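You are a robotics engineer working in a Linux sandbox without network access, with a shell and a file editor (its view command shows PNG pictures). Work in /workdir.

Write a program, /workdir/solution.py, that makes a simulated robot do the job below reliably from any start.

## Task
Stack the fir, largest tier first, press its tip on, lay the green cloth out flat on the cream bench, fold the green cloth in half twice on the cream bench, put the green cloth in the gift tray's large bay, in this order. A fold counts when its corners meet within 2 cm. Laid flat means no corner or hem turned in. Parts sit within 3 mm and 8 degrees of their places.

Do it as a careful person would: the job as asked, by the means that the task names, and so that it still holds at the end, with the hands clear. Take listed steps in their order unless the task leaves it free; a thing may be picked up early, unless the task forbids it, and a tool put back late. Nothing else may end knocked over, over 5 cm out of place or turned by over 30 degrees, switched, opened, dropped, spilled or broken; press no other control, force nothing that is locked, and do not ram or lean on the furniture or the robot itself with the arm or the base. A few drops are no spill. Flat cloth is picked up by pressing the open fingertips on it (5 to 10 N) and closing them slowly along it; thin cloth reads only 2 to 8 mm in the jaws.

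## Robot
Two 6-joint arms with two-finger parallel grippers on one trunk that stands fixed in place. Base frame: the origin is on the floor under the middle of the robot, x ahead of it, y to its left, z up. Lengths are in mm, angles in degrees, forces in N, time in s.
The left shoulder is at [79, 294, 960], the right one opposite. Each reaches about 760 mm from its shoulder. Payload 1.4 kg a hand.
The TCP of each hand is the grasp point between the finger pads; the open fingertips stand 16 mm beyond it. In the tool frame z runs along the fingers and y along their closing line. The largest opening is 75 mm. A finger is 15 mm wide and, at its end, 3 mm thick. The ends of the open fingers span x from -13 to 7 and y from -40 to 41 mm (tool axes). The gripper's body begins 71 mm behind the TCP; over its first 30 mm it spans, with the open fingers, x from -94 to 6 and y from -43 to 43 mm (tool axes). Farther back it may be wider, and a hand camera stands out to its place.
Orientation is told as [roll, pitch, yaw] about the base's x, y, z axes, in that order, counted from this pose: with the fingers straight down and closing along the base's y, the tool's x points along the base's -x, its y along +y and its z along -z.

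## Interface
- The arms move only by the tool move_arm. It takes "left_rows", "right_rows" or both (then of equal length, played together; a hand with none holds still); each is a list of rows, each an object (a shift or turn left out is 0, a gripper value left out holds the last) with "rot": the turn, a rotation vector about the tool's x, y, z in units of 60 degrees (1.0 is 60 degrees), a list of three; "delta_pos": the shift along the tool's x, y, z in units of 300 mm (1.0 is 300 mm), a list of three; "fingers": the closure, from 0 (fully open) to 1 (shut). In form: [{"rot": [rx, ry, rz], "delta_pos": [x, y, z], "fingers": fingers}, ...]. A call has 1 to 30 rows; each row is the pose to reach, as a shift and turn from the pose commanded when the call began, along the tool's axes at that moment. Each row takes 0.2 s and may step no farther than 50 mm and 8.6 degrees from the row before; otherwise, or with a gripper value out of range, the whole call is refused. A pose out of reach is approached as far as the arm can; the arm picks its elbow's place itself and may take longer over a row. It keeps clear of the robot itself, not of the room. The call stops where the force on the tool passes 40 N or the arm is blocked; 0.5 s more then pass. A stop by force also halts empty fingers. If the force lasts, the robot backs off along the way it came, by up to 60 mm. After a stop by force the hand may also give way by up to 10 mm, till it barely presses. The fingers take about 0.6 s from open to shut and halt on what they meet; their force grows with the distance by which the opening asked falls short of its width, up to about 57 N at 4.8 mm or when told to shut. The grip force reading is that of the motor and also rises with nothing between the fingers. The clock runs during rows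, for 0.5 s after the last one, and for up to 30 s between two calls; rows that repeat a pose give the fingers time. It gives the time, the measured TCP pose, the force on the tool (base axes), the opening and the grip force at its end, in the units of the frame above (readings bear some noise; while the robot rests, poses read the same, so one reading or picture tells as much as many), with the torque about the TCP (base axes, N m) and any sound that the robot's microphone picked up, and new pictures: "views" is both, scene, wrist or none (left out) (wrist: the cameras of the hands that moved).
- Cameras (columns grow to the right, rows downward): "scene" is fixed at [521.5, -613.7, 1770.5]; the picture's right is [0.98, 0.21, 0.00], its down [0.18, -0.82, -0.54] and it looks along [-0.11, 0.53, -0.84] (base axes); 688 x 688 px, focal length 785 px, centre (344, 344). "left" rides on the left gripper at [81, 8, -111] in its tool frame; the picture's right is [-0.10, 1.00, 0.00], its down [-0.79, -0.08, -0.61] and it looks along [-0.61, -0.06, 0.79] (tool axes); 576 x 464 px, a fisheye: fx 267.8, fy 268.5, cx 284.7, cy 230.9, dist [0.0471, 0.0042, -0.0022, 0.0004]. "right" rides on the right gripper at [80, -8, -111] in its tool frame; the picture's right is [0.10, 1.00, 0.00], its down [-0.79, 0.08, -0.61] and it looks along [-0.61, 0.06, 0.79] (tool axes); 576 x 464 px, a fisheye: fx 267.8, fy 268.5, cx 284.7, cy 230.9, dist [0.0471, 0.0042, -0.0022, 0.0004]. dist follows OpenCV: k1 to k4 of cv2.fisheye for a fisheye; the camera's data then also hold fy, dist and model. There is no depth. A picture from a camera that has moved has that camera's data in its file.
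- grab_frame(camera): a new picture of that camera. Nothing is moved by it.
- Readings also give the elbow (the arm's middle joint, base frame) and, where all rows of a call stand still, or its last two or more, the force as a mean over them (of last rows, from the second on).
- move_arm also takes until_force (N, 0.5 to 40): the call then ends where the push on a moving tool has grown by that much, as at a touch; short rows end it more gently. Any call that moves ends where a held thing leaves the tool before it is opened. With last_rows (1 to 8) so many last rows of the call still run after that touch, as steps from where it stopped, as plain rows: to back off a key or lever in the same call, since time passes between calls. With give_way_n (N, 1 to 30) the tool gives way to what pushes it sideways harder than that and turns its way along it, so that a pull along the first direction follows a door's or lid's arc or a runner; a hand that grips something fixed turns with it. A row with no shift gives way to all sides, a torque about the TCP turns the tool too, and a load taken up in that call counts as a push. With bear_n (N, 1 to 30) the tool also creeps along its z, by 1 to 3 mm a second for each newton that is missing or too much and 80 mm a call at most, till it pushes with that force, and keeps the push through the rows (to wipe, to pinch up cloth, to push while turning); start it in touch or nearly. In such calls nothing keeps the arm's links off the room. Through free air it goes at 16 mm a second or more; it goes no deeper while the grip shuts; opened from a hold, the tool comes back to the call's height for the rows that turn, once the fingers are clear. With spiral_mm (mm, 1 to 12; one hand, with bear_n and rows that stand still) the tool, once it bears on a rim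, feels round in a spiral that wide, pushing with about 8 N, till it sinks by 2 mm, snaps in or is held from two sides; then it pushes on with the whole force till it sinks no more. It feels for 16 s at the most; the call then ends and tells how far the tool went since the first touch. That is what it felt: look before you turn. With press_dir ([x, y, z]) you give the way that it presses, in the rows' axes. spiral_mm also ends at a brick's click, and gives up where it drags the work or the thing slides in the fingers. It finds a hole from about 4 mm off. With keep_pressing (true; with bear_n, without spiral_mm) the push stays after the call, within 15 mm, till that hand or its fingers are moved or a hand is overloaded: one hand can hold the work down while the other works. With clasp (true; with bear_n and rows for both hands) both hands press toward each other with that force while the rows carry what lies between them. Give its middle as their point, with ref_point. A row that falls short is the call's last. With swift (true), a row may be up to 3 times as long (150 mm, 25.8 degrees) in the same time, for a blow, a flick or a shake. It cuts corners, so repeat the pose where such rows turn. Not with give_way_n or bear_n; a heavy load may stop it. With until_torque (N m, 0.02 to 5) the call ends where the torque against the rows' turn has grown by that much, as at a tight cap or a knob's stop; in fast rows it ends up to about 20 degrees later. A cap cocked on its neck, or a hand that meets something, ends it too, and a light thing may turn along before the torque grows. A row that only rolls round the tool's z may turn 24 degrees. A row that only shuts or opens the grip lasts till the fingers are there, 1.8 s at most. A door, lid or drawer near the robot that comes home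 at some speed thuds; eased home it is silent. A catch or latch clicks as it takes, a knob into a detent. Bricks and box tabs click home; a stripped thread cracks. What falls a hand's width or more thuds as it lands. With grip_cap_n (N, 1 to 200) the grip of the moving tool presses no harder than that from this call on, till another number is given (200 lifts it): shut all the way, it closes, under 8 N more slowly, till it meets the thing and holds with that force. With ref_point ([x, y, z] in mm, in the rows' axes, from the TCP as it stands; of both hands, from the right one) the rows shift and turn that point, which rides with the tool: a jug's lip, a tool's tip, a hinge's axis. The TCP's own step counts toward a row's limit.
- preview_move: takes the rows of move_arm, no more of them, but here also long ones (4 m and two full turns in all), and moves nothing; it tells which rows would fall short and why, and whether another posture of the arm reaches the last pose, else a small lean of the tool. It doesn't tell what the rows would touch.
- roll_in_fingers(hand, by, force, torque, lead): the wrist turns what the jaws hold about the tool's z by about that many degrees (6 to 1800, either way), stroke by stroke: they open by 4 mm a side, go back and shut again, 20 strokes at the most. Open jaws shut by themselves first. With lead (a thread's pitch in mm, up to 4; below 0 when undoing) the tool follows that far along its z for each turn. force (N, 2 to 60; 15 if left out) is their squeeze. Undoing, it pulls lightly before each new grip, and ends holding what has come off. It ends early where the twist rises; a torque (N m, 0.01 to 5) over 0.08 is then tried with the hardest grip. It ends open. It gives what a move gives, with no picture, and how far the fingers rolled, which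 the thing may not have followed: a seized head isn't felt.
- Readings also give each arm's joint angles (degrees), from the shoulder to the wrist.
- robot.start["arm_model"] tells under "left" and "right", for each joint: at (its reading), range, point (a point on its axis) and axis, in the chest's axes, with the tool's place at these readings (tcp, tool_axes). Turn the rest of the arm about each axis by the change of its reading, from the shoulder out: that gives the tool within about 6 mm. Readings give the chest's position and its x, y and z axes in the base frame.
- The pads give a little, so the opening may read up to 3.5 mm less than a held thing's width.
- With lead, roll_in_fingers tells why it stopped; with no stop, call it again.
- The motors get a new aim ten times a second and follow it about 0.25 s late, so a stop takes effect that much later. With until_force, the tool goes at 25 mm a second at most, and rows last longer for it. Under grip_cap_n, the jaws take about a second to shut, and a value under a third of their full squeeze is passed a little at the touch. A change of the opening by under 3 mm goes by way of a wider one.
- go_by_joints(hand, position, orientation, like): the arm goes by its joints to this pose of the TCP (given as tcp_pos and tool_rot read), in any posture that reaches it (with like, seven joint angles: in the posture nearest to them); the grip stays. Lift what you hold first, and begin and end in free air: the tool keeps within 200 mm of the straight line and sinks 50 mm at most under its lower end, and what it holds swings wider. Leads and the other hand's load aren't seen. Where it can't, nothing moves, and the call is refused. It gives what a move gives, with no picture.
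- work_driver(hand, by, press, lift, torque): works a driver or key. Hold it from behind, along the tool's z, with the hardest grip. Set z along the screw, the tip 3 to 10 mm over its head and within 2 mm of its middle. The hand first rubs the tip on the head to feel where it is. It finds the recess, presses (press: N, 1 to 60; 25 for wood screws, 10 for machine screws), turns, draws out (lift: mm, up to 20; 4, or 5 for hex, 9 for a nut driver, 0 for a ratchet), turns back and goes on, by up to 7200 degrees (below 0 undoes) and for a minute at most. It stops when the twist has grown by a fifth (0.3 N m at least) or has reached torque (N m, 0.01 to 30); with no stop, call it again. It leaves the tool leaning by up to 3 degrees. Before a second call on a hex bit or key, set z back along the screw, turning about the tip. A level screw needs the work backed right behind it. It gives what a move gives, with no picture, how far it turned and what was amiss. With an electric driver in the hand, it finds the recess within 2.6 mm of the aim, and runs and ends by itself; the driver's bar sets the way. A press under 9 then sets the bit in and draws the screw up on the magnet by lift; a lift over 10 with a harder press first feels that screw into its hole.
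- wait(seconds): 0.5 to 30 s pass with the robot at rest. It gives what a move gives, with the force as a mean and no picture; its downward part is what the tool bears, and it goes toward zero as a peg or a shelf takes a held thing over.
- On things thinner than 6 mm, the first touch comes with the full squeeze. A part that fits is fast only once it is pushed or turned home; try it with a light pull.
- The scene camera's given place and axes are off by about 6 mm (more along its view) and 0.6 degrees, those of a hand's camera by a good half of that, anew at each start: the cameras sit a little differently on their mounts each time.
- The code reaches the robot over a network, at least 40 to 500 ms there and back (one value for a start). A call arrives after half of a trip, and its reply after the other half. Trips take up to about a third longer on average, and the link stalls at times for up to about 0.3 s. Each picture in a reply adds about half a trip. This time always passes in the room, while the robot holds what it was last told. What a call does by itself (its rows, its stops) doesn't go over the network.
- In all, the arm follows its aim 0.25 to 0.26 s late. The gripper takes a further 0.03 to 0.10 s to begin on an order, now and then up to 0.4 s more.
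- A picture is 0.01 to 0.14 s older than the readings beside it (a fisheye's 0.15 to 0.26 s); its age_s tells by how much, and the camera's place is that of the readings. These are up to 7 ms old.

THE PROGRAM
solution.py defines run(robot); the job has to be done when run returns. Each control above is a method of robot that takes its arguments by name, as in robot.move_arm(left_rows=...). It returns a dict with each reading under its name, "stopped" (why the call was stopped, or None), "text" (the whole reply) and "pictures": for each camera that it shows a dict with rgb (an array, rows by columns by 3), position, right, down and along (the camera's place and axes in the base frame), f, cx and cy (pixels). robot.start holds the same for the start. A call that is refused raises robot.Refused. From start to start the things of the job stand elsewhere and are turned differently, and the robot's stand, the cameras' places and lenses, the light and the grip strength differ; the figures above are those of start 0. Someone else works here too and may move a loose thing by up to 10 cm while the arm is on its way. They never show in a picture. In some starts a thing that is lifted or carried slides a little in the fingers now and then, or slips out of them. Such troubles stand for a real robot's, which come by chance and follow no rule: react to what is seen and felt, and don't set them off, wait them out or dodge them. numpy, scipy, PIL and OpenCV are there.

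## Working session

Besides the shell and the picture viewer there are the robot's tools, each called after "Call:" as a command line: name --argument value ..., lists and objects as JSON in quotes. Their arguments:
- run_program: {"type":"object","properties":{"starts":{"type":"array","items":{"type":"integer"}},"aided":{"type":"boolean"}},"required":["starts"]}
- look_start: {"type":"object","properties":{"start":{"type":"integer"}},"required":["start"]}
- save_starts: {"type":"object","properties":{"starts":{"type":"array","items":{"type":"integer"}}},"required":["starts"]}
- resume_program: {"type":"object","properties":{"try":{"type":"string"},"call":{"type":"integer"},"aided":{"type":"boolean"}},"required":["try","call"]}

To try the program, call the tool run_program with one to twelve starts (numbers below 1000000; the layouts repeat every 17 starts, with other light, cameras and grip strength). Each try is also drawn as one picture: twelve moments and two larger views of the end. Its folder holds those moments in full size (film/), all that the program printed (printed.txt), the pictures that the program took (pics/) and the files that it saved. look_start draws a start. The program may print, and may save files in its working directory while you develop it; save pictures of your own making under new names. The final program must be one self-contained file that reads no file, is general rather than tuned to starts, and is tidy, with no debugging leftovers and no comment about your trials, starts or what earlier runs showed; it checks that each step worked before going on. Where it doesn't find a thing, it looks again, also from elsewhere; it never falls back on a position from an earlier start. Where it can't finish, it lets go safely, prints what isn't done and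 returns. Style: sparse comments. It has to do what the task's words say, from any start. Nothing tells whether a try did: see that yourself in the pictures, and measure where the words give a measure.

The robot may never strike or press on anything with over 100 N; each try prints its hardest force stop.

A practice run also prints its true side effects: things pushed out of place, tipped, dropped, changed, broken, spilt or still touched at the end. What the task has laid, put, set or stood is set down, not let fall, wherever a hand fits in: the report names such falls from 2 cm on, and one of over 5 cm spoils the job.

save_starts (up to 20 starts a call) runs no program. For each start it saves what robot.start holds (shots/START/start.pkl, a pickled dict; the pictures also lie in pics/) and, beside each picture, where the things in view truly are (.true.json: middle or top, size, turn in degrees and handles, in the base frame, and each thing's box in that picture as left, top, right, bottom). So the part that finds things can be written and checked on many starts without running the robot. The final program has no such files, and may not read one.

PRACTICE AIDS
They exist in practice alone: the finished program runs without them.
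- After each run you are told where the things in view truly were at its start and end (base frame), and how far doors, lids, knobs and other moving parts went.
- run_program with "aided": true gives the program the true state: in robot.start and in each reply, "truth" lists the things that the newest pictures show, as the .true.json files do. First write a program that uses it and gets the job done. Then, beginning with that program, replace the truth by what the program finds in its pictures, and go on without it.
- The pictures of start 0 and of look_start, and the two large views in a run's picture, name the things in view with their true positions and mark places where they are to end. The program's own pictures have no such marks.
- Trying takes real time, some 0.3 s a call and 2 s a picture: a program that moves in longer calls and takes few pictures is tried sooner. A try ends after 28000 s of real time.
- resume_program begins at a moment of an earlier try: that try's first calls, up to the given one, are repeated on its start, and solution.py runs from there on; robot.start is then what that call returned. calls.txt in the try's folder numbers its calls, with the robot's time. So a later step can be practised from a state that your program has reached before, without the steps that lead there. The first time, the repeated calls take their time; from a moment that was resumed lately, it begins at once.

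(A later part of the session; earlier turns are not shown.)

```bash
cd /workdir; ls; ls src dev; wc -l src/*.py
```

```text
__pycache__
dev
pics
runs
shots
solution.py
src
start0
dev:
a.jpg
an1.py
an2.py
base0.py
build.sh
common.py
devtail.py
ed.py
film.py
fits3.pkl
last.sh
lib.py
m0.jpg
m1.jpg
m2.jpg
pnp.py
rep.py
sheet.py
src_v1
src_v2
t.py
t10.py
t11.py
t2.py
t3.py
t4.py
t5.py
t6.py
t7.py
t8.py
t9.py
t_room.py
th_003_start0_left.pkl
th_003_start0_right.pkl
views3.pkl
x1.py
x2.py
x3.py
x4.py
x5.py
x6.py
x7.py
x8.py
xl2.py
xlib.py
xv.py

src:
a_geometry.py
b_vision.py
c_arm.py
d_cell.py
e_fir.py
f_shape.py
g_strokes.py
h_cloth.py
z_main.py
  115 src/a_geometry.py
  197 src/b_vision.py
  226 src/c_arm.py
  259 src/d_cell.py
  385 src/e_fir.py
  124 src/f_shape.py
  217 src/g_strokes.py
  309 src/h_cloth.py
    4 src/z_main.py
 1836 total
```

```bash
cd /workdir; cat src/h_cloth.py
```

```text
# --------------------------------------------------------------- the cloth

class Cloth:
    """Flattens the cloth, folds it twice and lays it into the tray."""

    def __init__(self, cell):
        self.cell = cell
        self.size = CLOTH_SIZE
        self.sheet = None

    def look(self, expected=None):
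        cell = self.cell
        for _ in range(3):
            points = cell.bench_points() if expected is None else at(
                place(expected, grid(-self.size / 2 - 45, self.size / 2 + 60, 30).reshape(-1, 2)), BENCH_Z)
            view = cell.overlook(points)
            outline = find_outline(view, cell.bench)
            if outline is None:
                expected = None
                continue
            hidden = view.sample(view.blind, at(outline + 5 * outward_normals(outline), BENCH_Z))
            self.sheet = Sheet(outline, ~hidden & cell.on_bench(outline, 3), self.size, expected)
            seen(self, view)  #dev
            if not hidden.any() or expected is not None and norm(self.sheet.frame[:2] - expected[:2]) < 40:
                break
            expected = self.sheet.frame
        if outline is None:
            raise Failed('the cloth was not found')
        return self.sheet

    def has_room(self, frame, size, margin):
        """Whether a flat sheet would lie on the bench, clear of the tray."""
        hems = place(frame, sides(box(size), 40, 0)[0])
        return (self.cell.on_bench(hems, margin).all()
                and (np.abs(local(self.cell.tray, hems)) - TRAY_SIZE / 2).max(1).min() > margin + 18)

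    def places(self, ideal, middle, size):
        """A few frames near an ideal one from which a sheet, its middle so far along, has room."""
        shifts = np.array([[x, y, yaw] for x in range(-40, 101, 10) for y in range(-120, 201, 20) for yaw in (-12, 0, 12)], float)
        found = []
        for frame in ideal + shifts[np.argsort(norm(shifts * [1, 0.5, 3]))]:
            if all(norm((frame - other) * [1, 0.6, 2.5]) > 28 for other in found) and self.has_room(ahead(frame, middle), size, 20):
                found.append(frame)
        return found[:10]

    def flatten(self):
        for _ in range(VAR['drapes']):
            if self.sheet.flaps[0].depth < 14:
                return
            step('d')  #dev
            self.drape(self.sheet.flaps[0])
        if self.sheet.flaps[0].depth > 25: raise Failed('the cloth does not lie flat')

    def drape(self, flap):
        """Let the side with a flap hang over the near edge, held by two fingers, and draw it up again."""
        cell = self.cell
        edge = cell.bench[0] - BENCH_SIZE[0] / 2
        yaw = wrap(bearing(-flap.normal))
        frame, size, _ = self.sheet.facing(yaw - np.clip(yaw, -12, 12))
        y = max(cell.tray[1] + (TRAY_SIZE[1] + size[1]) / 2 + 45, VAR['y0'])
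        for attempt in range(6):
            frame, size, corners = self.sheet.facing(frame[2])
            spots = self.sheet.spots(24, 5)
            pins = spots[cdist(corners[1:3], spots).argmin(1)]
            hold = np.array([*pins.mean(0), frame[2] + wrap(bearing(pins[1] - pins[0]) - 90 - frame[2])])
            side = local(frame, hold)[1]
            deep = np.array([max(edge + 22, NEAREST), y + side, 0.0])
            out = np.array([max(edge + 20, 255) + size[0] / 2 + local(frame, hold)[0], y + side, hold[2] - frame[2]])
            if abs(hold[2]) < VAR['turn'] + 3 * attempt:
                frames = stages(hold, deep, out)
                ways = finger_ways(cell, carried(pins, frames))
                say('drape', hold, deep, out, bool(ways))  #dev
                if ways and self.tow(ways, frames, 9):
                    return
                if ways:
                    continue
            ready = np.array([edge - local(hold, self.sheet.outline)[:, 0].min() + 5, y + side, 0.0])
            frame = frame + [0, 0, self.shift(hold, ready)]
        raise Failed('the hands cannot take hold of the cloth')

    def shift(self, frame, goal):
        """Slide the cloth under a finger or two, so that a frame on it comes nearer to a goal. Returns the turn made."""
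        cell, sheet = self.cell, self.sheet
        mass, ring = sheet.spots(0, 30), sheet.outline - 28 * outward_normals(sheet.outline)
        spots = sheet.spots(22, 8)
        spots = spots[np.unique(cdist(np.vstack([sheet.corners, ring[::35]]), spots).argmin(1))]
        start = np.array([*mass.mean(0), frame[2]])
        end = np.array([*place(goal, local(frame, start)), goal[2]])
        most = np.clip(end[2] - start[2], -VAR['most'], VAR['most'])
        for count, share, swing in ((2, most / (end[2] - start[2] + 1e-9) if abs(most) > 10 else 1, most), (2, 1, most / 2), (1, 1, 0)):
            frames = stages(start, start + [*share * (end - start)[:2], swing])
            tracks = [track for track in carried(spots, frames) if cell.on_bench(track, 15).all() and track[:, 0].min() > NEAREST]
            moved = carried(mass, frames)
            options = sorted((option for option in itertools.combinations(tracks, count) if count == 1 or norm(option[0][0] - option[1][0]) > 130),
                             key=lambda option: strain(moved, option))
            for option in options[:40]:
                ways = finger_ways(cell, option)
                if ways:
                    say('shift', frames[0], frames[-1], [local(sheet.frame, t[0]) for t in option], 'strain', round(strain(moved, option)), round(strain(moved, options[0])))  #dev
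                    return swing * self.tow(ways, frames, 6)
        raise Failed('the cloth is out of reach')

    def tow(self, ways, frames, force):
        """Move the cloth through some frames under the shut fingers, and look at it. Tells whether it was there."""
        cell, expected = self.cell, self.sheet.frame
        there = self.approach({hand: (*way[0], 0) for hand, way in ways.items()})
        if there:
            aims = cell.press({hand: way[0] for hand, way in ways.items()}, force)
            offsets = {hand: aims[hand][0] - way[0][0] for hand, way in ways.items()}
            for k in range(0, len(frames) - 1, 3):
                legs = {hand: way[k:k + 4] for hand, way in ways.items()}
                self.proceed({hand: [hand.pushing(p + offsets[hand], R, force, unit(p - q)) for (q, _), (p, R) in zip(leg, leg[1:])]
                              for hand, leg in legs.items()}, step=15, rest=2)
                lags = {hand: leg[-1][0] - hand.pose[0] for hand, leg in legs.items()}
                say('   lags', list(lags.values()))  #dev
                for hand, lag in lags.items():
                    lack = 0.35 * (force - hand.force[2]) + 0.3 * (lag[2] + offsets[hand][2])
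                    offsets[hand] += at(0.7 * (lag - np.mean(list(lags.values()), 0)), -np.clip(lack, -2, 3))
            self.leave(list(ways))
            expected = np.array([*place(frames[-1], local(frames[0], expected)), expected[2] + frames[-1][2] - frames[0][2]])
        self.look(expected)
        return there

    def fold_hanging(self):
        """Lift the cloth by the line of the crease, so that the halves hang together, and lay it on its side."""
        for _ in range(5):
            frame, (length, width), corners = self.sheet.facing(0)
            folded, ends = np.array([length / 2, width]), corners.reshape(2, 2, 2).mean(1)
            trail = bearing(ends[1] - ends[0]) - 90
            grips = [Stroke([[*spot, 1, trail]], VAR['gap'], PINCH_STANCES) for spot in along(*ends, 999, 22)]
            goals = self.places(np.array([375, frame[1], 0]), length / 4 - 10, folded)
            lift = Lift(grips, trail, goals, length / 2 - 15, tilt=30, release=16, draw=30, taut=VAR['taut'])
            if not lift.plan(self.cell):
                self.shift(frame, self.places(np.array([420, 0, 0]), 0, [length, width])[0])
            elif self.pinch(lift.cast):
                self.carry(lift)
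                self.size = folded
                self.look(ahead(lift.goal, length / 4 - 10))
                return
            else:
                self.look(self.sheet.frame)
        raise Failed('the hands cannot take hold of the cloth')

    def take_at_edge(self, spot_on):
        """Slide the cloth out over the bench's left edge and take all its layers there, at a spot between its corners."""
        cell, hand = self.cell, self.cell.left
        edge = BENCH_SIZE[1] / 2
        for _ in range(7):
            frame, (length, _), corners = self.sheet.facing(-90)
            ends = corners[[1, 2]] + length * unit(corners[[0, 3]] - corners[[1, 2]])
            spot, yaw = spot_on(*ends), bearing((corners[[1, 2]] - ends).sum(0))
            short = edge + OVERHANG - local(cell.bench, spot)[1]
            p = at(spot + (OVERHANG - short - 8) * heading(yaw), BENCH_Z + 2)
            grips = [(slope, slant) for slant in (40, 30) for slope in (20, 26, 32, 38) if self.can_bite(p + short * np.eye(3)[1], bite(yaw, slope, slant))]
            say('edge', spot, round(yaw, 1), round(short), grips[:2])  #dev
            if abs(yaw + 90) > 12 or not grips:
                self.shift(frame, np.array([450, min(frame[1], 150), -90]))
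            elif abs(short) > 8:
                start = at(place(frame, [local(frame, spot)[0] + OVERHANG + 20, 0]), 0.0)
                frames = stages(start, start + [0, short, 0])
                ways = finger_ways(cell, [frames[:, :2]])
                if not ways:
                    break
                self.tow(ways, frames, 5)
            elif self.nip(hand, p, bite(yaw, *grips[0])):
                return p, yaw, *grips[0], ends, corners[[1, 2]]
            else:
                self.look(self.sheet.frame)
        raise Failed('the cloth cannot be taken at the edge')

    def can_bite(self, p, R):
        balls = hand_balls(p, R, 30)
        return (min(slack('left', *self.cell.left.as_read(q, R)) for q in (p, p - 55 * R[:, 2] - 15 * UP)) > 3
                and block_gap(balls[norm(balls[:, :3] - p) > 25], (self.cell.bench, BENCH_SIZE, 0, BENCH_Z)) > 2)

    def nip(self, hand, p, R):
        """Come at a hem that hangs over the edge from below and shut the jaws on it."""
        cell, back = self.cell, p - 55 * R[:, 2]
        cell.travel(hand, back + 70 * UP, R, 50, views='wrist')
        cell.glance(hand)
        cell.follow({hand: [(back - 15 * UP, R), (p - 3 * UP, R)]}, step=14, rest=2)
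        wrist(cell, hand, 'in')  #dev
        cell.follow({hand: [(p, R, gap) for gap in (35, 20, 8, 0)]}, rest=2)
        say('PINCH', [hand.width])  #dev
        if hand.width > HELD_WIDTH:
            return True
        cell.follow({hand: [(p, R, 50), (back, R), (back + 70 * UP, R)]})
        return False

    def let_go(self, hand, yaw, draw):
        """Open the jaws a little and draw them out from under the hem."""
        p, R = hand.truly(*hand.aim)
        back = at(heading(yaw), 0.0)
        self.proceed({hand: [(p, R, 16), (p - draw * back + (50 - draw) * UP, R, 16), (p - (draw + 10) * back + 70 * UP, R, 16)]}, step=10)

    def fold_over(self):
        """Take the strip's left end and lay it on its right end."""
        hand = self.cell.left
        p, yaw, slope, slant, ends, goals = self.take_at_edge(lambda near, far: far + VAR['reach'] * unit(near - far))
        inward, aside = local([*ends[1], yaw], p)
        q = at(place([*goals[1], yaw], [-inward, aside]), p[2])
        heights = np.array([0, 0.17, VAR['arc'], 0.19, 0]) * norm(q - p) + [0, 0, 0, 0, 16]
        way = [(p + t * (q - p) + np.interp(t, [0, 0.15, 0.5, 0.85, 1], heights) * UP, bite(yaw, slope + t * (140 - slope), slant))
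               for t in np.linspace(0, 1, 21)[1:]]
        self.proceed({hand: way[:12]}, step=12); snap(self, 'half'); way = way[12:]  #dev
        self.proceed({hand: way}, step=12, rest=1)
        self.let_go(hand, yaw + 180, 45)
        size = self.sheet.facing(yaw)[1]
        self.size = size * [0.5, 1] - [8, 0]
        self.look(ahead([*goals.mean(0), yaw], -self.size[0] / 2))

    def pack(self):
        """Take the packet by its closed side, pass it to the right hand and draw it into the large bay."""
        cell, left, right = self.cell, self.cell.left, self.cell.right
        p, yaw, slope, slant, _, _ = self.take_at_edge(lambda near, far: (near + far) / 2 + 30 * unit(near - far))
        hang, inward = self.sheet.facing(yaw)[1][0] - 20, at(heading(yaw), 0.0)
        meet = np.array([430, 60, BENCH_Z + hang + 40])
        self.proceed({left: [(p + 10 * inward + 20 * UP, bite(yaw, slope + 10, slant)), (at(p + 0.8 * hang * inward, meet[2]), bite(yaw, 80, slant)),
                             (meet, bite(-150, 65, slant))]}, step=16, rest=2)
        R = bite(-150, 120, 30, 90)
        top = meet - 22 * attitude(-150, 25)[:, 2] + at(60 * heading(-60), 0.0)
        for depth in (24, 36, 48):
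            cell.travel(right, top - 40 * R[:, 2], R, 60, views='wrist')
            stash(cell, 'meet', cell.glance(right))  #dev
            q = top + depth * attitude(-150, -30)[:, 2]
            cell.follow({right: [(q, R, gap) for gap in (60, 35, 15, 0)]}, step=12, rest=2)
            say('PINCH', [right.width]); snap(self, 'pass')  #dev
            if right.width > HELD_WIDTH:
                break
            cell.follow({right: [(q, R, 60), (top - 40 * R[:, 2], R)]})
        else:
            raise Failed('the right hand did not get hold of the cloth')
        p, L = left.truly(*left.aim)
        cell.follow({left: [(p, L, 35), (p - 70 * L[:, 2], L)]}, step=14)
        cell.make_way(left)
        bay = np.array([*place(cell.tray, BAY_CENTRE), cell.tray[2] + 90])
        end, along_bay = at(place(bay, [40 - BAY_SIZE / 2, 30]), TRAY_FLOOR_Z + 14), at(heading(bay[2]), 0.0)
        over = end + (hang + 15) * along_bay + (hang + 5) * UP
        way = [(q + t * (over + 35 * UP - q), bite(-150 + t * (bay[2] - 210), 120 - 30 * min(3 * t, 1), 30, 90)) for t in np.linspace(0, 1, 13)[1:]]
        way += [(over + t * (end - over), bite(bay[2], 90 - 38 * t, 30, 90)) for t in np.linspace(0, 1, 9)]
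        way = tilted_way(right, way)
        self.proceed({right: way[:13]}, step=20); snap(self, 'over'); way = way[13:]  #dev
        self.proceed({right: way}, step=16, rest=1)
        self.let_go(right, bay[2], 24)
        self.look(bay + [0, 0, wrap(self.sheet.frame[2] - yaw, 180)])

    def approach(self, poses):
        """Bring the hands over some poses (position, rotation, gap). Tells whether they see the cloth where it was."""
        cell = self.cell
        cell.make_way(cell.other(next(iter(poses))))
        for hand, (p, R, gap) in poses.items():
            cell.warm_up(hand)
            if not cell.travel(hand, p + 40 * UP, R, gap, views='wrist'):
                return False
            view = cell.glance(hand)
            stash(cell, 'hover', view, outline=self.sheet.outline, gripper=np.packbits(view.gripper))  #dev
            if not self.sheet.shows_in(view):
                return False
        return True

    def leave(self, hands):
        self.cell.follow({hand: tilted_way(hand, [(at(hand.pose[0], BENCH_Z + z), hand.pose[1]) for z in (5, 20, 35, 50)])[1:]
                          for hand in hands}, step=16)

    def pinch(self, strokes):
        """Gather a ridge of cloth in each hand."""
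        if not self.approach({stroke.hand: (*stroke.pose(0), stroke.gap) for stroke in strokes}):
            return False
        empty = strokes
        for force in (7, 9, 11):
            self.work_jaws({stroke.hand: stroke.pose(0) for stroke in empty}, force + VAR.get('more', 0), 0)
            say('PINCH', [stroke.hand.width for stroke in strokes])  #dev
            empty = [stroke for stroke in empty if stroke.hand.width < HELD_WIDTH]
            if not empty:
                for stroke in strokes: wrist(self.cell, stroke.hand, 'pinch')  #dev
                return True
            self.cell.follow({stroke.hand: [stroke.pose(0, 15), stroke.pose(0, 30), (*stroke.pose(0, 30), stroke.gap)] for stroke in empty}, rest=1)
        self.cell.drive({stroke.hand: [(*stroke.hand.aim, stroke.gap)] * 2 for stroke in strokes})
        self.leave([stroke.hand for stroke in strokes])
        return False

    def work_jaws(self, poses, force, gap, drifts=None):
        """Open or shut the jaws slowly while they bear on the cloth."""
        ways = {hand: [(*hand.pushing(p + t * (drifts[hand] if drifts else 0), R, force), hand.gap + t * (gap - hand.gap))
                       for t in np.linspace(0, 1, 9)[1:]] for hand, (p, R) in self.cell.press(poses, force).items()}
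        for _ in range(4):
            if self.cell.follow(ways, rest=1):
                return
            done = min(np.argmin([abs(knot[2] - hand.width) for knot in way]) for hand, way in ways.items())
            ways = {hand: way[done:] for hand, way in ways.items()}

    def proceed(self, ways, **options):
        """Follow some ways, going on after a stop."""
        for _ in range(4):
            if self.cell.follow(ways, **options):
                return
            done = np.argmin(sum(norm(np.array([knot[0] for knot in way]) - hand.pose[0]) for hand, way in ways.items()))
            ways = {hand: way[min(done + 1, len(way) - 1):] for hand, way in ways.items()}

    def carry(self, lift):
        up, down, away = lift.legs
        self.proceed(up, step=24, rest=2)
        snap(self, 'hang')  #dev
        self.proceed(down, step=16, rest=1)
        ends = {hand: way[-1] for hand, way in down.items()}
        self.proceed({hand: [(p + (2 + lift.release / 2 * abs(R[2, 1])) * UP, R, lift.release)] for hand, (p, R) in ends.items()}, rest=2)
        self.proceed(away, step=10)
```

```bash
cd /workdir; cat src/a_geometry.py src/c_arm.py
```

```text
"""Stack the fir, then flatten and fold the cloth and pack it into the gift tray.

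Lengths are in mm and angles in degrees. A hand's pose is the point between
its fingertips and its rotation matrix.
"""
import copy
import itertools

import cv2
import numpy as np
from scipy.ndimage import gaussian_filter1d, map_coordinates
from scipy.optimize import linear_sum_assignment
from scipy.spatial.distance import cdist
from scipy.spatial.transform import Rotation

BENCH_Z = 740.0
BENCH_SIZE = np.array([580.0, 900.0])
TRAY_SIZE = np.array([336.0, 236.0])
TRAY_RIM_Z = BENCH_Z + 30
TRAY_FLOOR_Z = BENCH_Z + 5
BAY_CENTRE = np.array([50.0, 0.0])
BAY_SIZE = 224.0

UP = np.array([0.0, 0.0, 1.0])
DOWN = np.diag([-1.0, 1.0, -1.0])


class Failed(Exception):
    """A step that could not be done."""


# ---------------------------------------------------------------- geometry

def norm(v):
    return np.linalg.norm(v, axis=-1)


def unit(v):
    v = np.asarray(v, float)
    return v / np.maximum(norm(v), 1e-9)[..., None]


def dot(a, b):
    return (a * b).sum(-1)


def perp(v):
    return np.stack([-v[..., 1], v[..., 0]], -1)


def bearing(v):
    v = np.asarray(v)
    return np.degrees(np.arctan2(v[..., 1], v[..., 0]))


def heading(angle):
    return np.stack([np.cos(np.radians(angle)), np.sin(np.radians(angle))], -1)


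def wrap(angle, period=360):
    return (angle + period / 2) % period - period / 2


def at(xy, z):
    xy = np.asarray(xy, float)[..., :2]
    return np.concatenate([xy, np.broadcast_to(z, xy.shape[:-1])[..., None]], -1)


def turn(vector):
    return cv2.Rodrigues(np.radians(np.asarray(vector, float)))[0]


def turn_of(R):
    return Rotation.from_matrix(R).as_rotvec(degrees=True)


def attitude(yaw, lean):
    """Jaws level; with a positive lean the fingers point along the yaw."""
    return turn([0, 0, yaw]) @ turn([0, -lean, 0]) @ DOWN


def place(frame, points):
    """Points given in a planar frame (x, y, yaw), in the room."""
    points, u = np.asarray(points, float), heading(frame[2])
    return np.asarray(frame[:2]) + points[..., :1] * u + points[..., 1:2] * perp(u)


def local(frame, points):
    d, u = np.asarray(points, float)[..., :2] - frame[:2], heading(frame[2])
    return np.stack([d @ u, d @ perp(u)], -1)


def ahead(frame, distance):
    return np.array([*place(frame, [distance, 0]), frame[2]])


def box(size):
    return np.array([[-1, -1], [1, -1], [1, 1], [-1, 1]]) * np.asarray(size) / 2


def along(a, b, step, margin=0.0):
    a, b = np.asarray(a, float), np.asarray(b, float)
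    length = norm(b - a)
    return a + np.linspace(margin, length - margin, max(2, int(length / step)))[:, None] * unit(b - a)


def sides(polygon, step, margin):
    """Points on a counter-clockwise polygon, with their inward normals."""
    points, inward = [], []
    for a, b in zip(polygon, np.roll(polygon, -1, 0)):
        points.append(along(a, b, step, margin))
        inward.append(np.tile(perp(unit(b - a)), (len(points[-1]), 1)))
    return np.vstack(points), np.vstack(inward)


# -------------------------------------------------------------------- arms

SHOULDER = {'left': np.array([60.0, 300.0, 960.0]), 'right': np.array([60.0, -300.0, 960.0])}
UPPER_ARM, FOREARM, ELBOW_KINK, WRIST_LINK = 264.0, 252.2, 13.76, 74.0
JOINT_RANGE = np.array([[-140, 140], [-60, 112], [27, 165], [-85, 85], [8, 172], [-114, 114]], float)
TCP = np.array([0.0, 0.0, -16.0])
WRIST = np.array([-44.0, 0.0, -182.4])
STIFFNESS = np.array([400.0, 400.0, 400.0, 20.0, 15.0, 10.0]) * 1000  # N mm a radian
FRICTION = 0.4
PLATFORM = (np.array([-20.0, 0.0, 0.0]), np.array([360.0, 860.0]), 793.0, 853.0)


def solve_arm(side, p, R):
    """Joint angles for poses; out of reach shows as an elbow below its range."""
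    x, y, z = np.moveaxis(R, -1, 0)
    w = p + R @ WRIST - SHOULDER[side]
    out = at(unit(w[..., :2]), 0.0)
    pitch = np.degrees(np.arctan2(dot(z, out), z[..., 2])) % 360
    link = heading(pitch)
    span = np.stack([w[..., 2], norm(w[..., :2]) - 20], -1) - WRIST_LINK * link
    c = (dot(span, span) - UPPER_ARM ** 2 - FOREARM ** 2) / (2 * UPPER_ARM * FOREARM)
    bend = np.degrees(np.arccos(np.clip(c, -1, 1)))
    lift = bearing(span) - bearing([UPPER_ARM, 0] + FOREARM * heading(bend))
    axis = link[..., 1:] * UP - link[..., :1] * out
    return np.stack([bearing(w), lift, bend + ELBOW_KINK - 100 * np.maximum(c - 1, 0), pitch - lift - bend - ELBOW_KINK,
                     np.degrees(np.arccos(dot(z[..., :2], perp(out)))),
                     np.degrees(np.arctan2(dot(y, axis), -dot(x, axis)))], -1)


def pose_arm(side, q):
    """A point on each joint's axis, the axes, and the hand's pose."""
    plane = turn([0, 0, q[0]])
    shoulder = SHOULDER[side] + 20 * plane[:, 0]
    elbow = shoulder + plane @ turn([0, q[1], 0]) @ UP * UPPER_ARM
    wrist = elbow + plane @ turn([0, q[1] + q[2] - ELBOW_KINK, 0]) @ UP * FOREARM
    link = plane @ turn([0, q[1] + q[2] + q[3] - 180, 0])
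    centre = wrist - WRIST_LINK * link[:, 2]
    R = link @ turn([90 - q[4], 0, 0]) @ turn([0, 0, -q[5]]) @ DOWN
    points = np.array([SHOULDER[side], shoulder, elbow, wrist, centre, centre])
    axes = np.array([UP, plane[:, 1], plane[:, 1], plane[:, 1], link[:, 0], R[:, 2]])
    return points, axes, (centre - R @ WRIST, R)


def slack(side, p, R):
    """How far the joints are from their ends. The elbow counts half, as it turns fast near full stretch."""
    q = solve_arm(side, p, R)
    return (np.minimum(q - JOINT_RANGE[:, 0], JOINT_RANGE[:, 1] - q) * [1, 1, 0.5, 1, 1, 1]).min(-1)


def lowest_corner(R):
    """From a hand's point to the corner on which its leaning fingertips touch down."""
    return R[:, 0] * (-13 if R[2, 0] > 0 else 6)


def hand_balls(p, R, gap):
    """The gripper and its camera as spheres (x, y, z, radius)."""
    finger = np.array([[3, 2, -2, 2], [-3, 2, -2, 2], [3, 3, -15, 3], [-13, 3, -16, 3], [3, 5, -30, 5],
                       [-25, 4, -33, 4], [0, 9, -52, 9], [-40, 4, -46, 4], [-60, 4, -55, 4],
                       [-76, 4, -60, 4], [-90, 4, -64, 4], [-3, 14, -80, 14], [-30, 14, -80, 14]], float)
    finger[:, 1] += gap / 2
    body = [[x, y, -102, 20] for x in (-12, -44, -76) for y in (-25, 25)]
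    body += [[-44, 0, -135, 38], [-44, 0, -182, 36], [25, 0, -140, 10], [55, 0, -135, 12], [93, 0, -142, 24]]
    balls = np.vstack([finger, finger * [1, -1, 1, 1], body])
    return np.column_stack([p + balls[:, :3] @ R.T, balls[:, 3]])


def link_balls(side, p, R):
    """The arm as spheres: first its mount and upper arm (eight), then forearm and wrist."""
    (mount, shoulder, elbow, wrist, centre, _), axes, _ = pose_arm(side, solve_arm(side, p, R))
    kink = np.cross(unit(wrist - elbow), axes[2]) * 45
    points = [mount - 70 * UP, *np.linspace(shoulder, elbow, 7), *np.linspace(elbow + kink, wrist, 7),
              centre + 55 * axes[4]]
    return np.column_stack([points, np.full(len(points), 44.0)])


def arm_balls(side, p, R, gap):
    return np.vstack([hand_balls(p, R, gap), link_balls(side, p, R)])


def ball_gap(a, b):
    return (cdist(a[:, :3], b[:, :3]) - a[:, None, 3] - b[:, 3]).min()


def block_gap(balls, block):
    frame, size, low, high = block
    d = np.column_stack([np.abs(local(frame, balls)) - size / 2,
                         np.abs(balls[:, 2] - (low + high) / 2) - (high - low) / 2])
    return (norm(np.maximum(d, 0)) + np.minimum(d.max(1), 0) - balls[:, 3]).min()


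def tray_gap(balls, tray):
    spots = local(tray, balls)
    outside = np.abs(spots) - TRAY_SIZE / 2
    level = np.maximum(norm(np.maximum(outside, 0)) + np.minimum(outside.max(1), 0), BAY_SIZE / 2 - np.abs(spots - BAY_CENTRE).max(1))
    d = np.column_stack([level, balls[:, 2] - TRAY_RIM_Z])
    return (norm(np.maximum(d, 0)) + np.minimum(d.max(1), 0) - balls[:, 3]).min()


def pillar_gap(balls, centre, radius, top):
    d = np.column_stack([norm(balls[:, :2] - centre) - radius, balls[:, 2] - top])
    return (norm(np.maximum(d, 0)) + np.minimum(d.max(1), 0) - balls[:, 3]).min()


def screened(eye, points, balls):
    """Which points the spheres hide from the eye."""
    d, rays = balls[:, :3] - eye, unit(points - eye)
    depth = rays @ d.T
    return ((depth > 0) & ((d * d).sum(1) - depth ** 2 < (balls[:, 3] + 12) ** 2)).any(-1)


class Hand:
    """One arm: its readings, its last aim, and what the pictures told of its true pose."""

    # Spread of six joint zeros, two tilts and three shifts of the mount.
    FIXED = np.square([1.5, 1.5, 1.5, 2.5, 2.5, 4.5, 1.0, 1.3, 10, 10, 6])
    POSTURAL = np.square([0.3, 0.4, 0.4, 0.7, 0.7, 0.5, 0, 0, 1.5, 1.5, 1.5])
    PLAY = np.square([0.04, 0.04, 0.04, 0.15, 0.15, 0.15, 0, 0, 0.2, 0.2, 0.2])
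    POSTURE_SCALE = np.array([25, 25, 30, 35, 25, 60])

    def __init__(self, side, reply):
        self.side = side
        self.read(reply)
        self.aim = self.reading
        self.gap = self.width
        self.fixes, self.fix_weights, self.bias = [], None, np.zeros(6)
        self.tip_pixels = [], []
        self.adrift = True
        self.load = 0.0

    def read(self, reply):
        R = Rotation.from_euler('xyz', reply[self.side + '_tool_rot'], degrees=True).as_matrix() @ DOWN
        self.reading = np.array(reply[self.side + '_tcp_pos']) - R @ TCP, R
        self.width = reply[self.side + '_grip_width']
        self.force = np.array(reply.get(self.side + '_mean force', reply[self.side + '_wrist_force']))

    def posture(self, p, R):
        """The joint angles, and how each source of error moves the hand."""
        q = solve_arm(self.side, p, R)
        points, axes, _ = pose_arm(self.side, q)
        points, axes = np.vstack([points, points[0], points[0]]), np.vstack([axes, np.eye(3)[:2]])
        return q, np.vstack([np.hstack([np.radians(np.cross(axes, p - points)), axes]), np.eye(6)[:3]]).T

    def kernel(self, a, b):
        near = np.exp(-0.5 * norm((a[0] - b[0]) / self.POSTURE_SCALE) ** 2)
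        return (a[1] * (self.FIXED + near * self.POSTURAL)) @ b[1].T

    def error(self, p, R):
        """Mean and covariance of the twist from a read pose to the true one (a Gaussian process)."""
        here = self.posture(p, R)
        cov = self.kernel(here, here) + (here[1] * self.PLAY) @ here[1].T
        if not self.fixes:
            return np.zeros(6), cov
        cross = np.hstack([self.kernel(here, fix) for fix in self.fixes])
        gain = cross @ self.fix_weights
        return gain @ np.concatenate([fix[2] for fix in self.fixes]), cov - gain @ cross.T

    def learn(self, twist, cov):
        q, J = self.posture(*self.reading)
        self.fixes = self.fixes[-59:] + [(q, J, twist, cov + (J * self.PLAY) @ J.T)]
        K = np.block([[self.kernel(a, b) + (a[3] if a is b else 0) for b in self.fixes] for a in self.fixes])
        self.fix_weights = np.linalg.inv(K)
        self.bias = self.error(*self.reading)[0]

    def truly(self, p, R):
        twist = self.error(p, R)[0]
        return p + twist[:3], turn(twist[3:]) @ R

    def as_read(self, p, R):
        read = p, R
        for _ in range(3):
            twist = self.error(*read)[0]
            read = p - twist[:3], turn(-twist[3:]) @ R
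        return read

    def pushing(self, p, R, force, sliding=0.0):
        """The pose to aim at so that the soft joints press down with a force at this one, sliding in a direction."""
        J = self.posture(*self.as_read(p, R))[1][:, :6]
        twist = J @ np.degrees(np.degrees(force * (FRICTION * sliding - UP) @ J[:3]) / STIFFNESS)
        return p + twist[:3], turn(twist[3:]) @ R

    def reaches(self, p, R):
        return slack(self.side, *self.as_read(p, R)) > 0

    @property
    def pose(self):
        return self.truly(*self.reading)

    @property
    def balls(self):
        return arm_balls(self.side, *self.pose, self.width)

    def eye(self, picture):
        """The hand's picture, its camera placed as the fingertips in it show."""
        view, (p, R) = View(picture), self.reading
        weight, pull = 1e-3 * np.eye(3), np.zeros(3)
        for tip, pixels in zip(np.array([[5.2, -39.8, 0], [5.2, 39.8, 0]]) @ R.T + p, self.tip_pixels):
            pixel = find_fingertip(view, view.project(tip)) if self.width > 74 else None
            if pixel is not None:
                pixels.append(pixel)
            if pixels:
                ray = view.rays(np.median(pixels, 0))
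                across = np.eye(3) - np.outer(ray, ray)
                weight, pull = weight + across, pull + across @ (tip - view.t)
        view.t = view.t + np.linalg.solve(weight, pull)
        half = self.width / 2
        shape = np.array([[10, half + 7, 3], [14, half + 24, -62], [14, 52, -90], [5, 45, -130], [0, 35, -190]])
        mask = np.zeros(view.blind.shape, np.uint8)
        cv2.fillPoly(mask, [np.int32(view.project(np.vstack([shape, shape[::-1] * [1, -1, 1]]) @ R.T + p))], 1)
        view.gripper = mask > 0
        return view


def find_fingertip(view, pixel):
    """The apex of the dark finger near a pixel, if it stands against a plain bright ground."""
    u, v = np.int32(pixel) - 16
    patch = cv2.resize(view.rgb[v:v + 32, u:u + 32].max(2), None, fx=4, fy=4)
    ground = np.percentile(patch[:16], 5)
    _, labels = cv2.connectedComponents(np.uint8(patch < (ground + patch.min()) / 2))
    if ground < 70 or not labels[-1].any():
        return None
    rows, columns = np.nonzero(labels == np.bincount(labels[-1][labels[-1] > 0]).argmax())
    if np.ptp(columns[rows <= rows.min() + 16]) > 44:
        return None
    return np.array([columns[rows <= rows.min() + 4].mean(), rows.min()]) / 4 - 0.375 + [u, v]
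```

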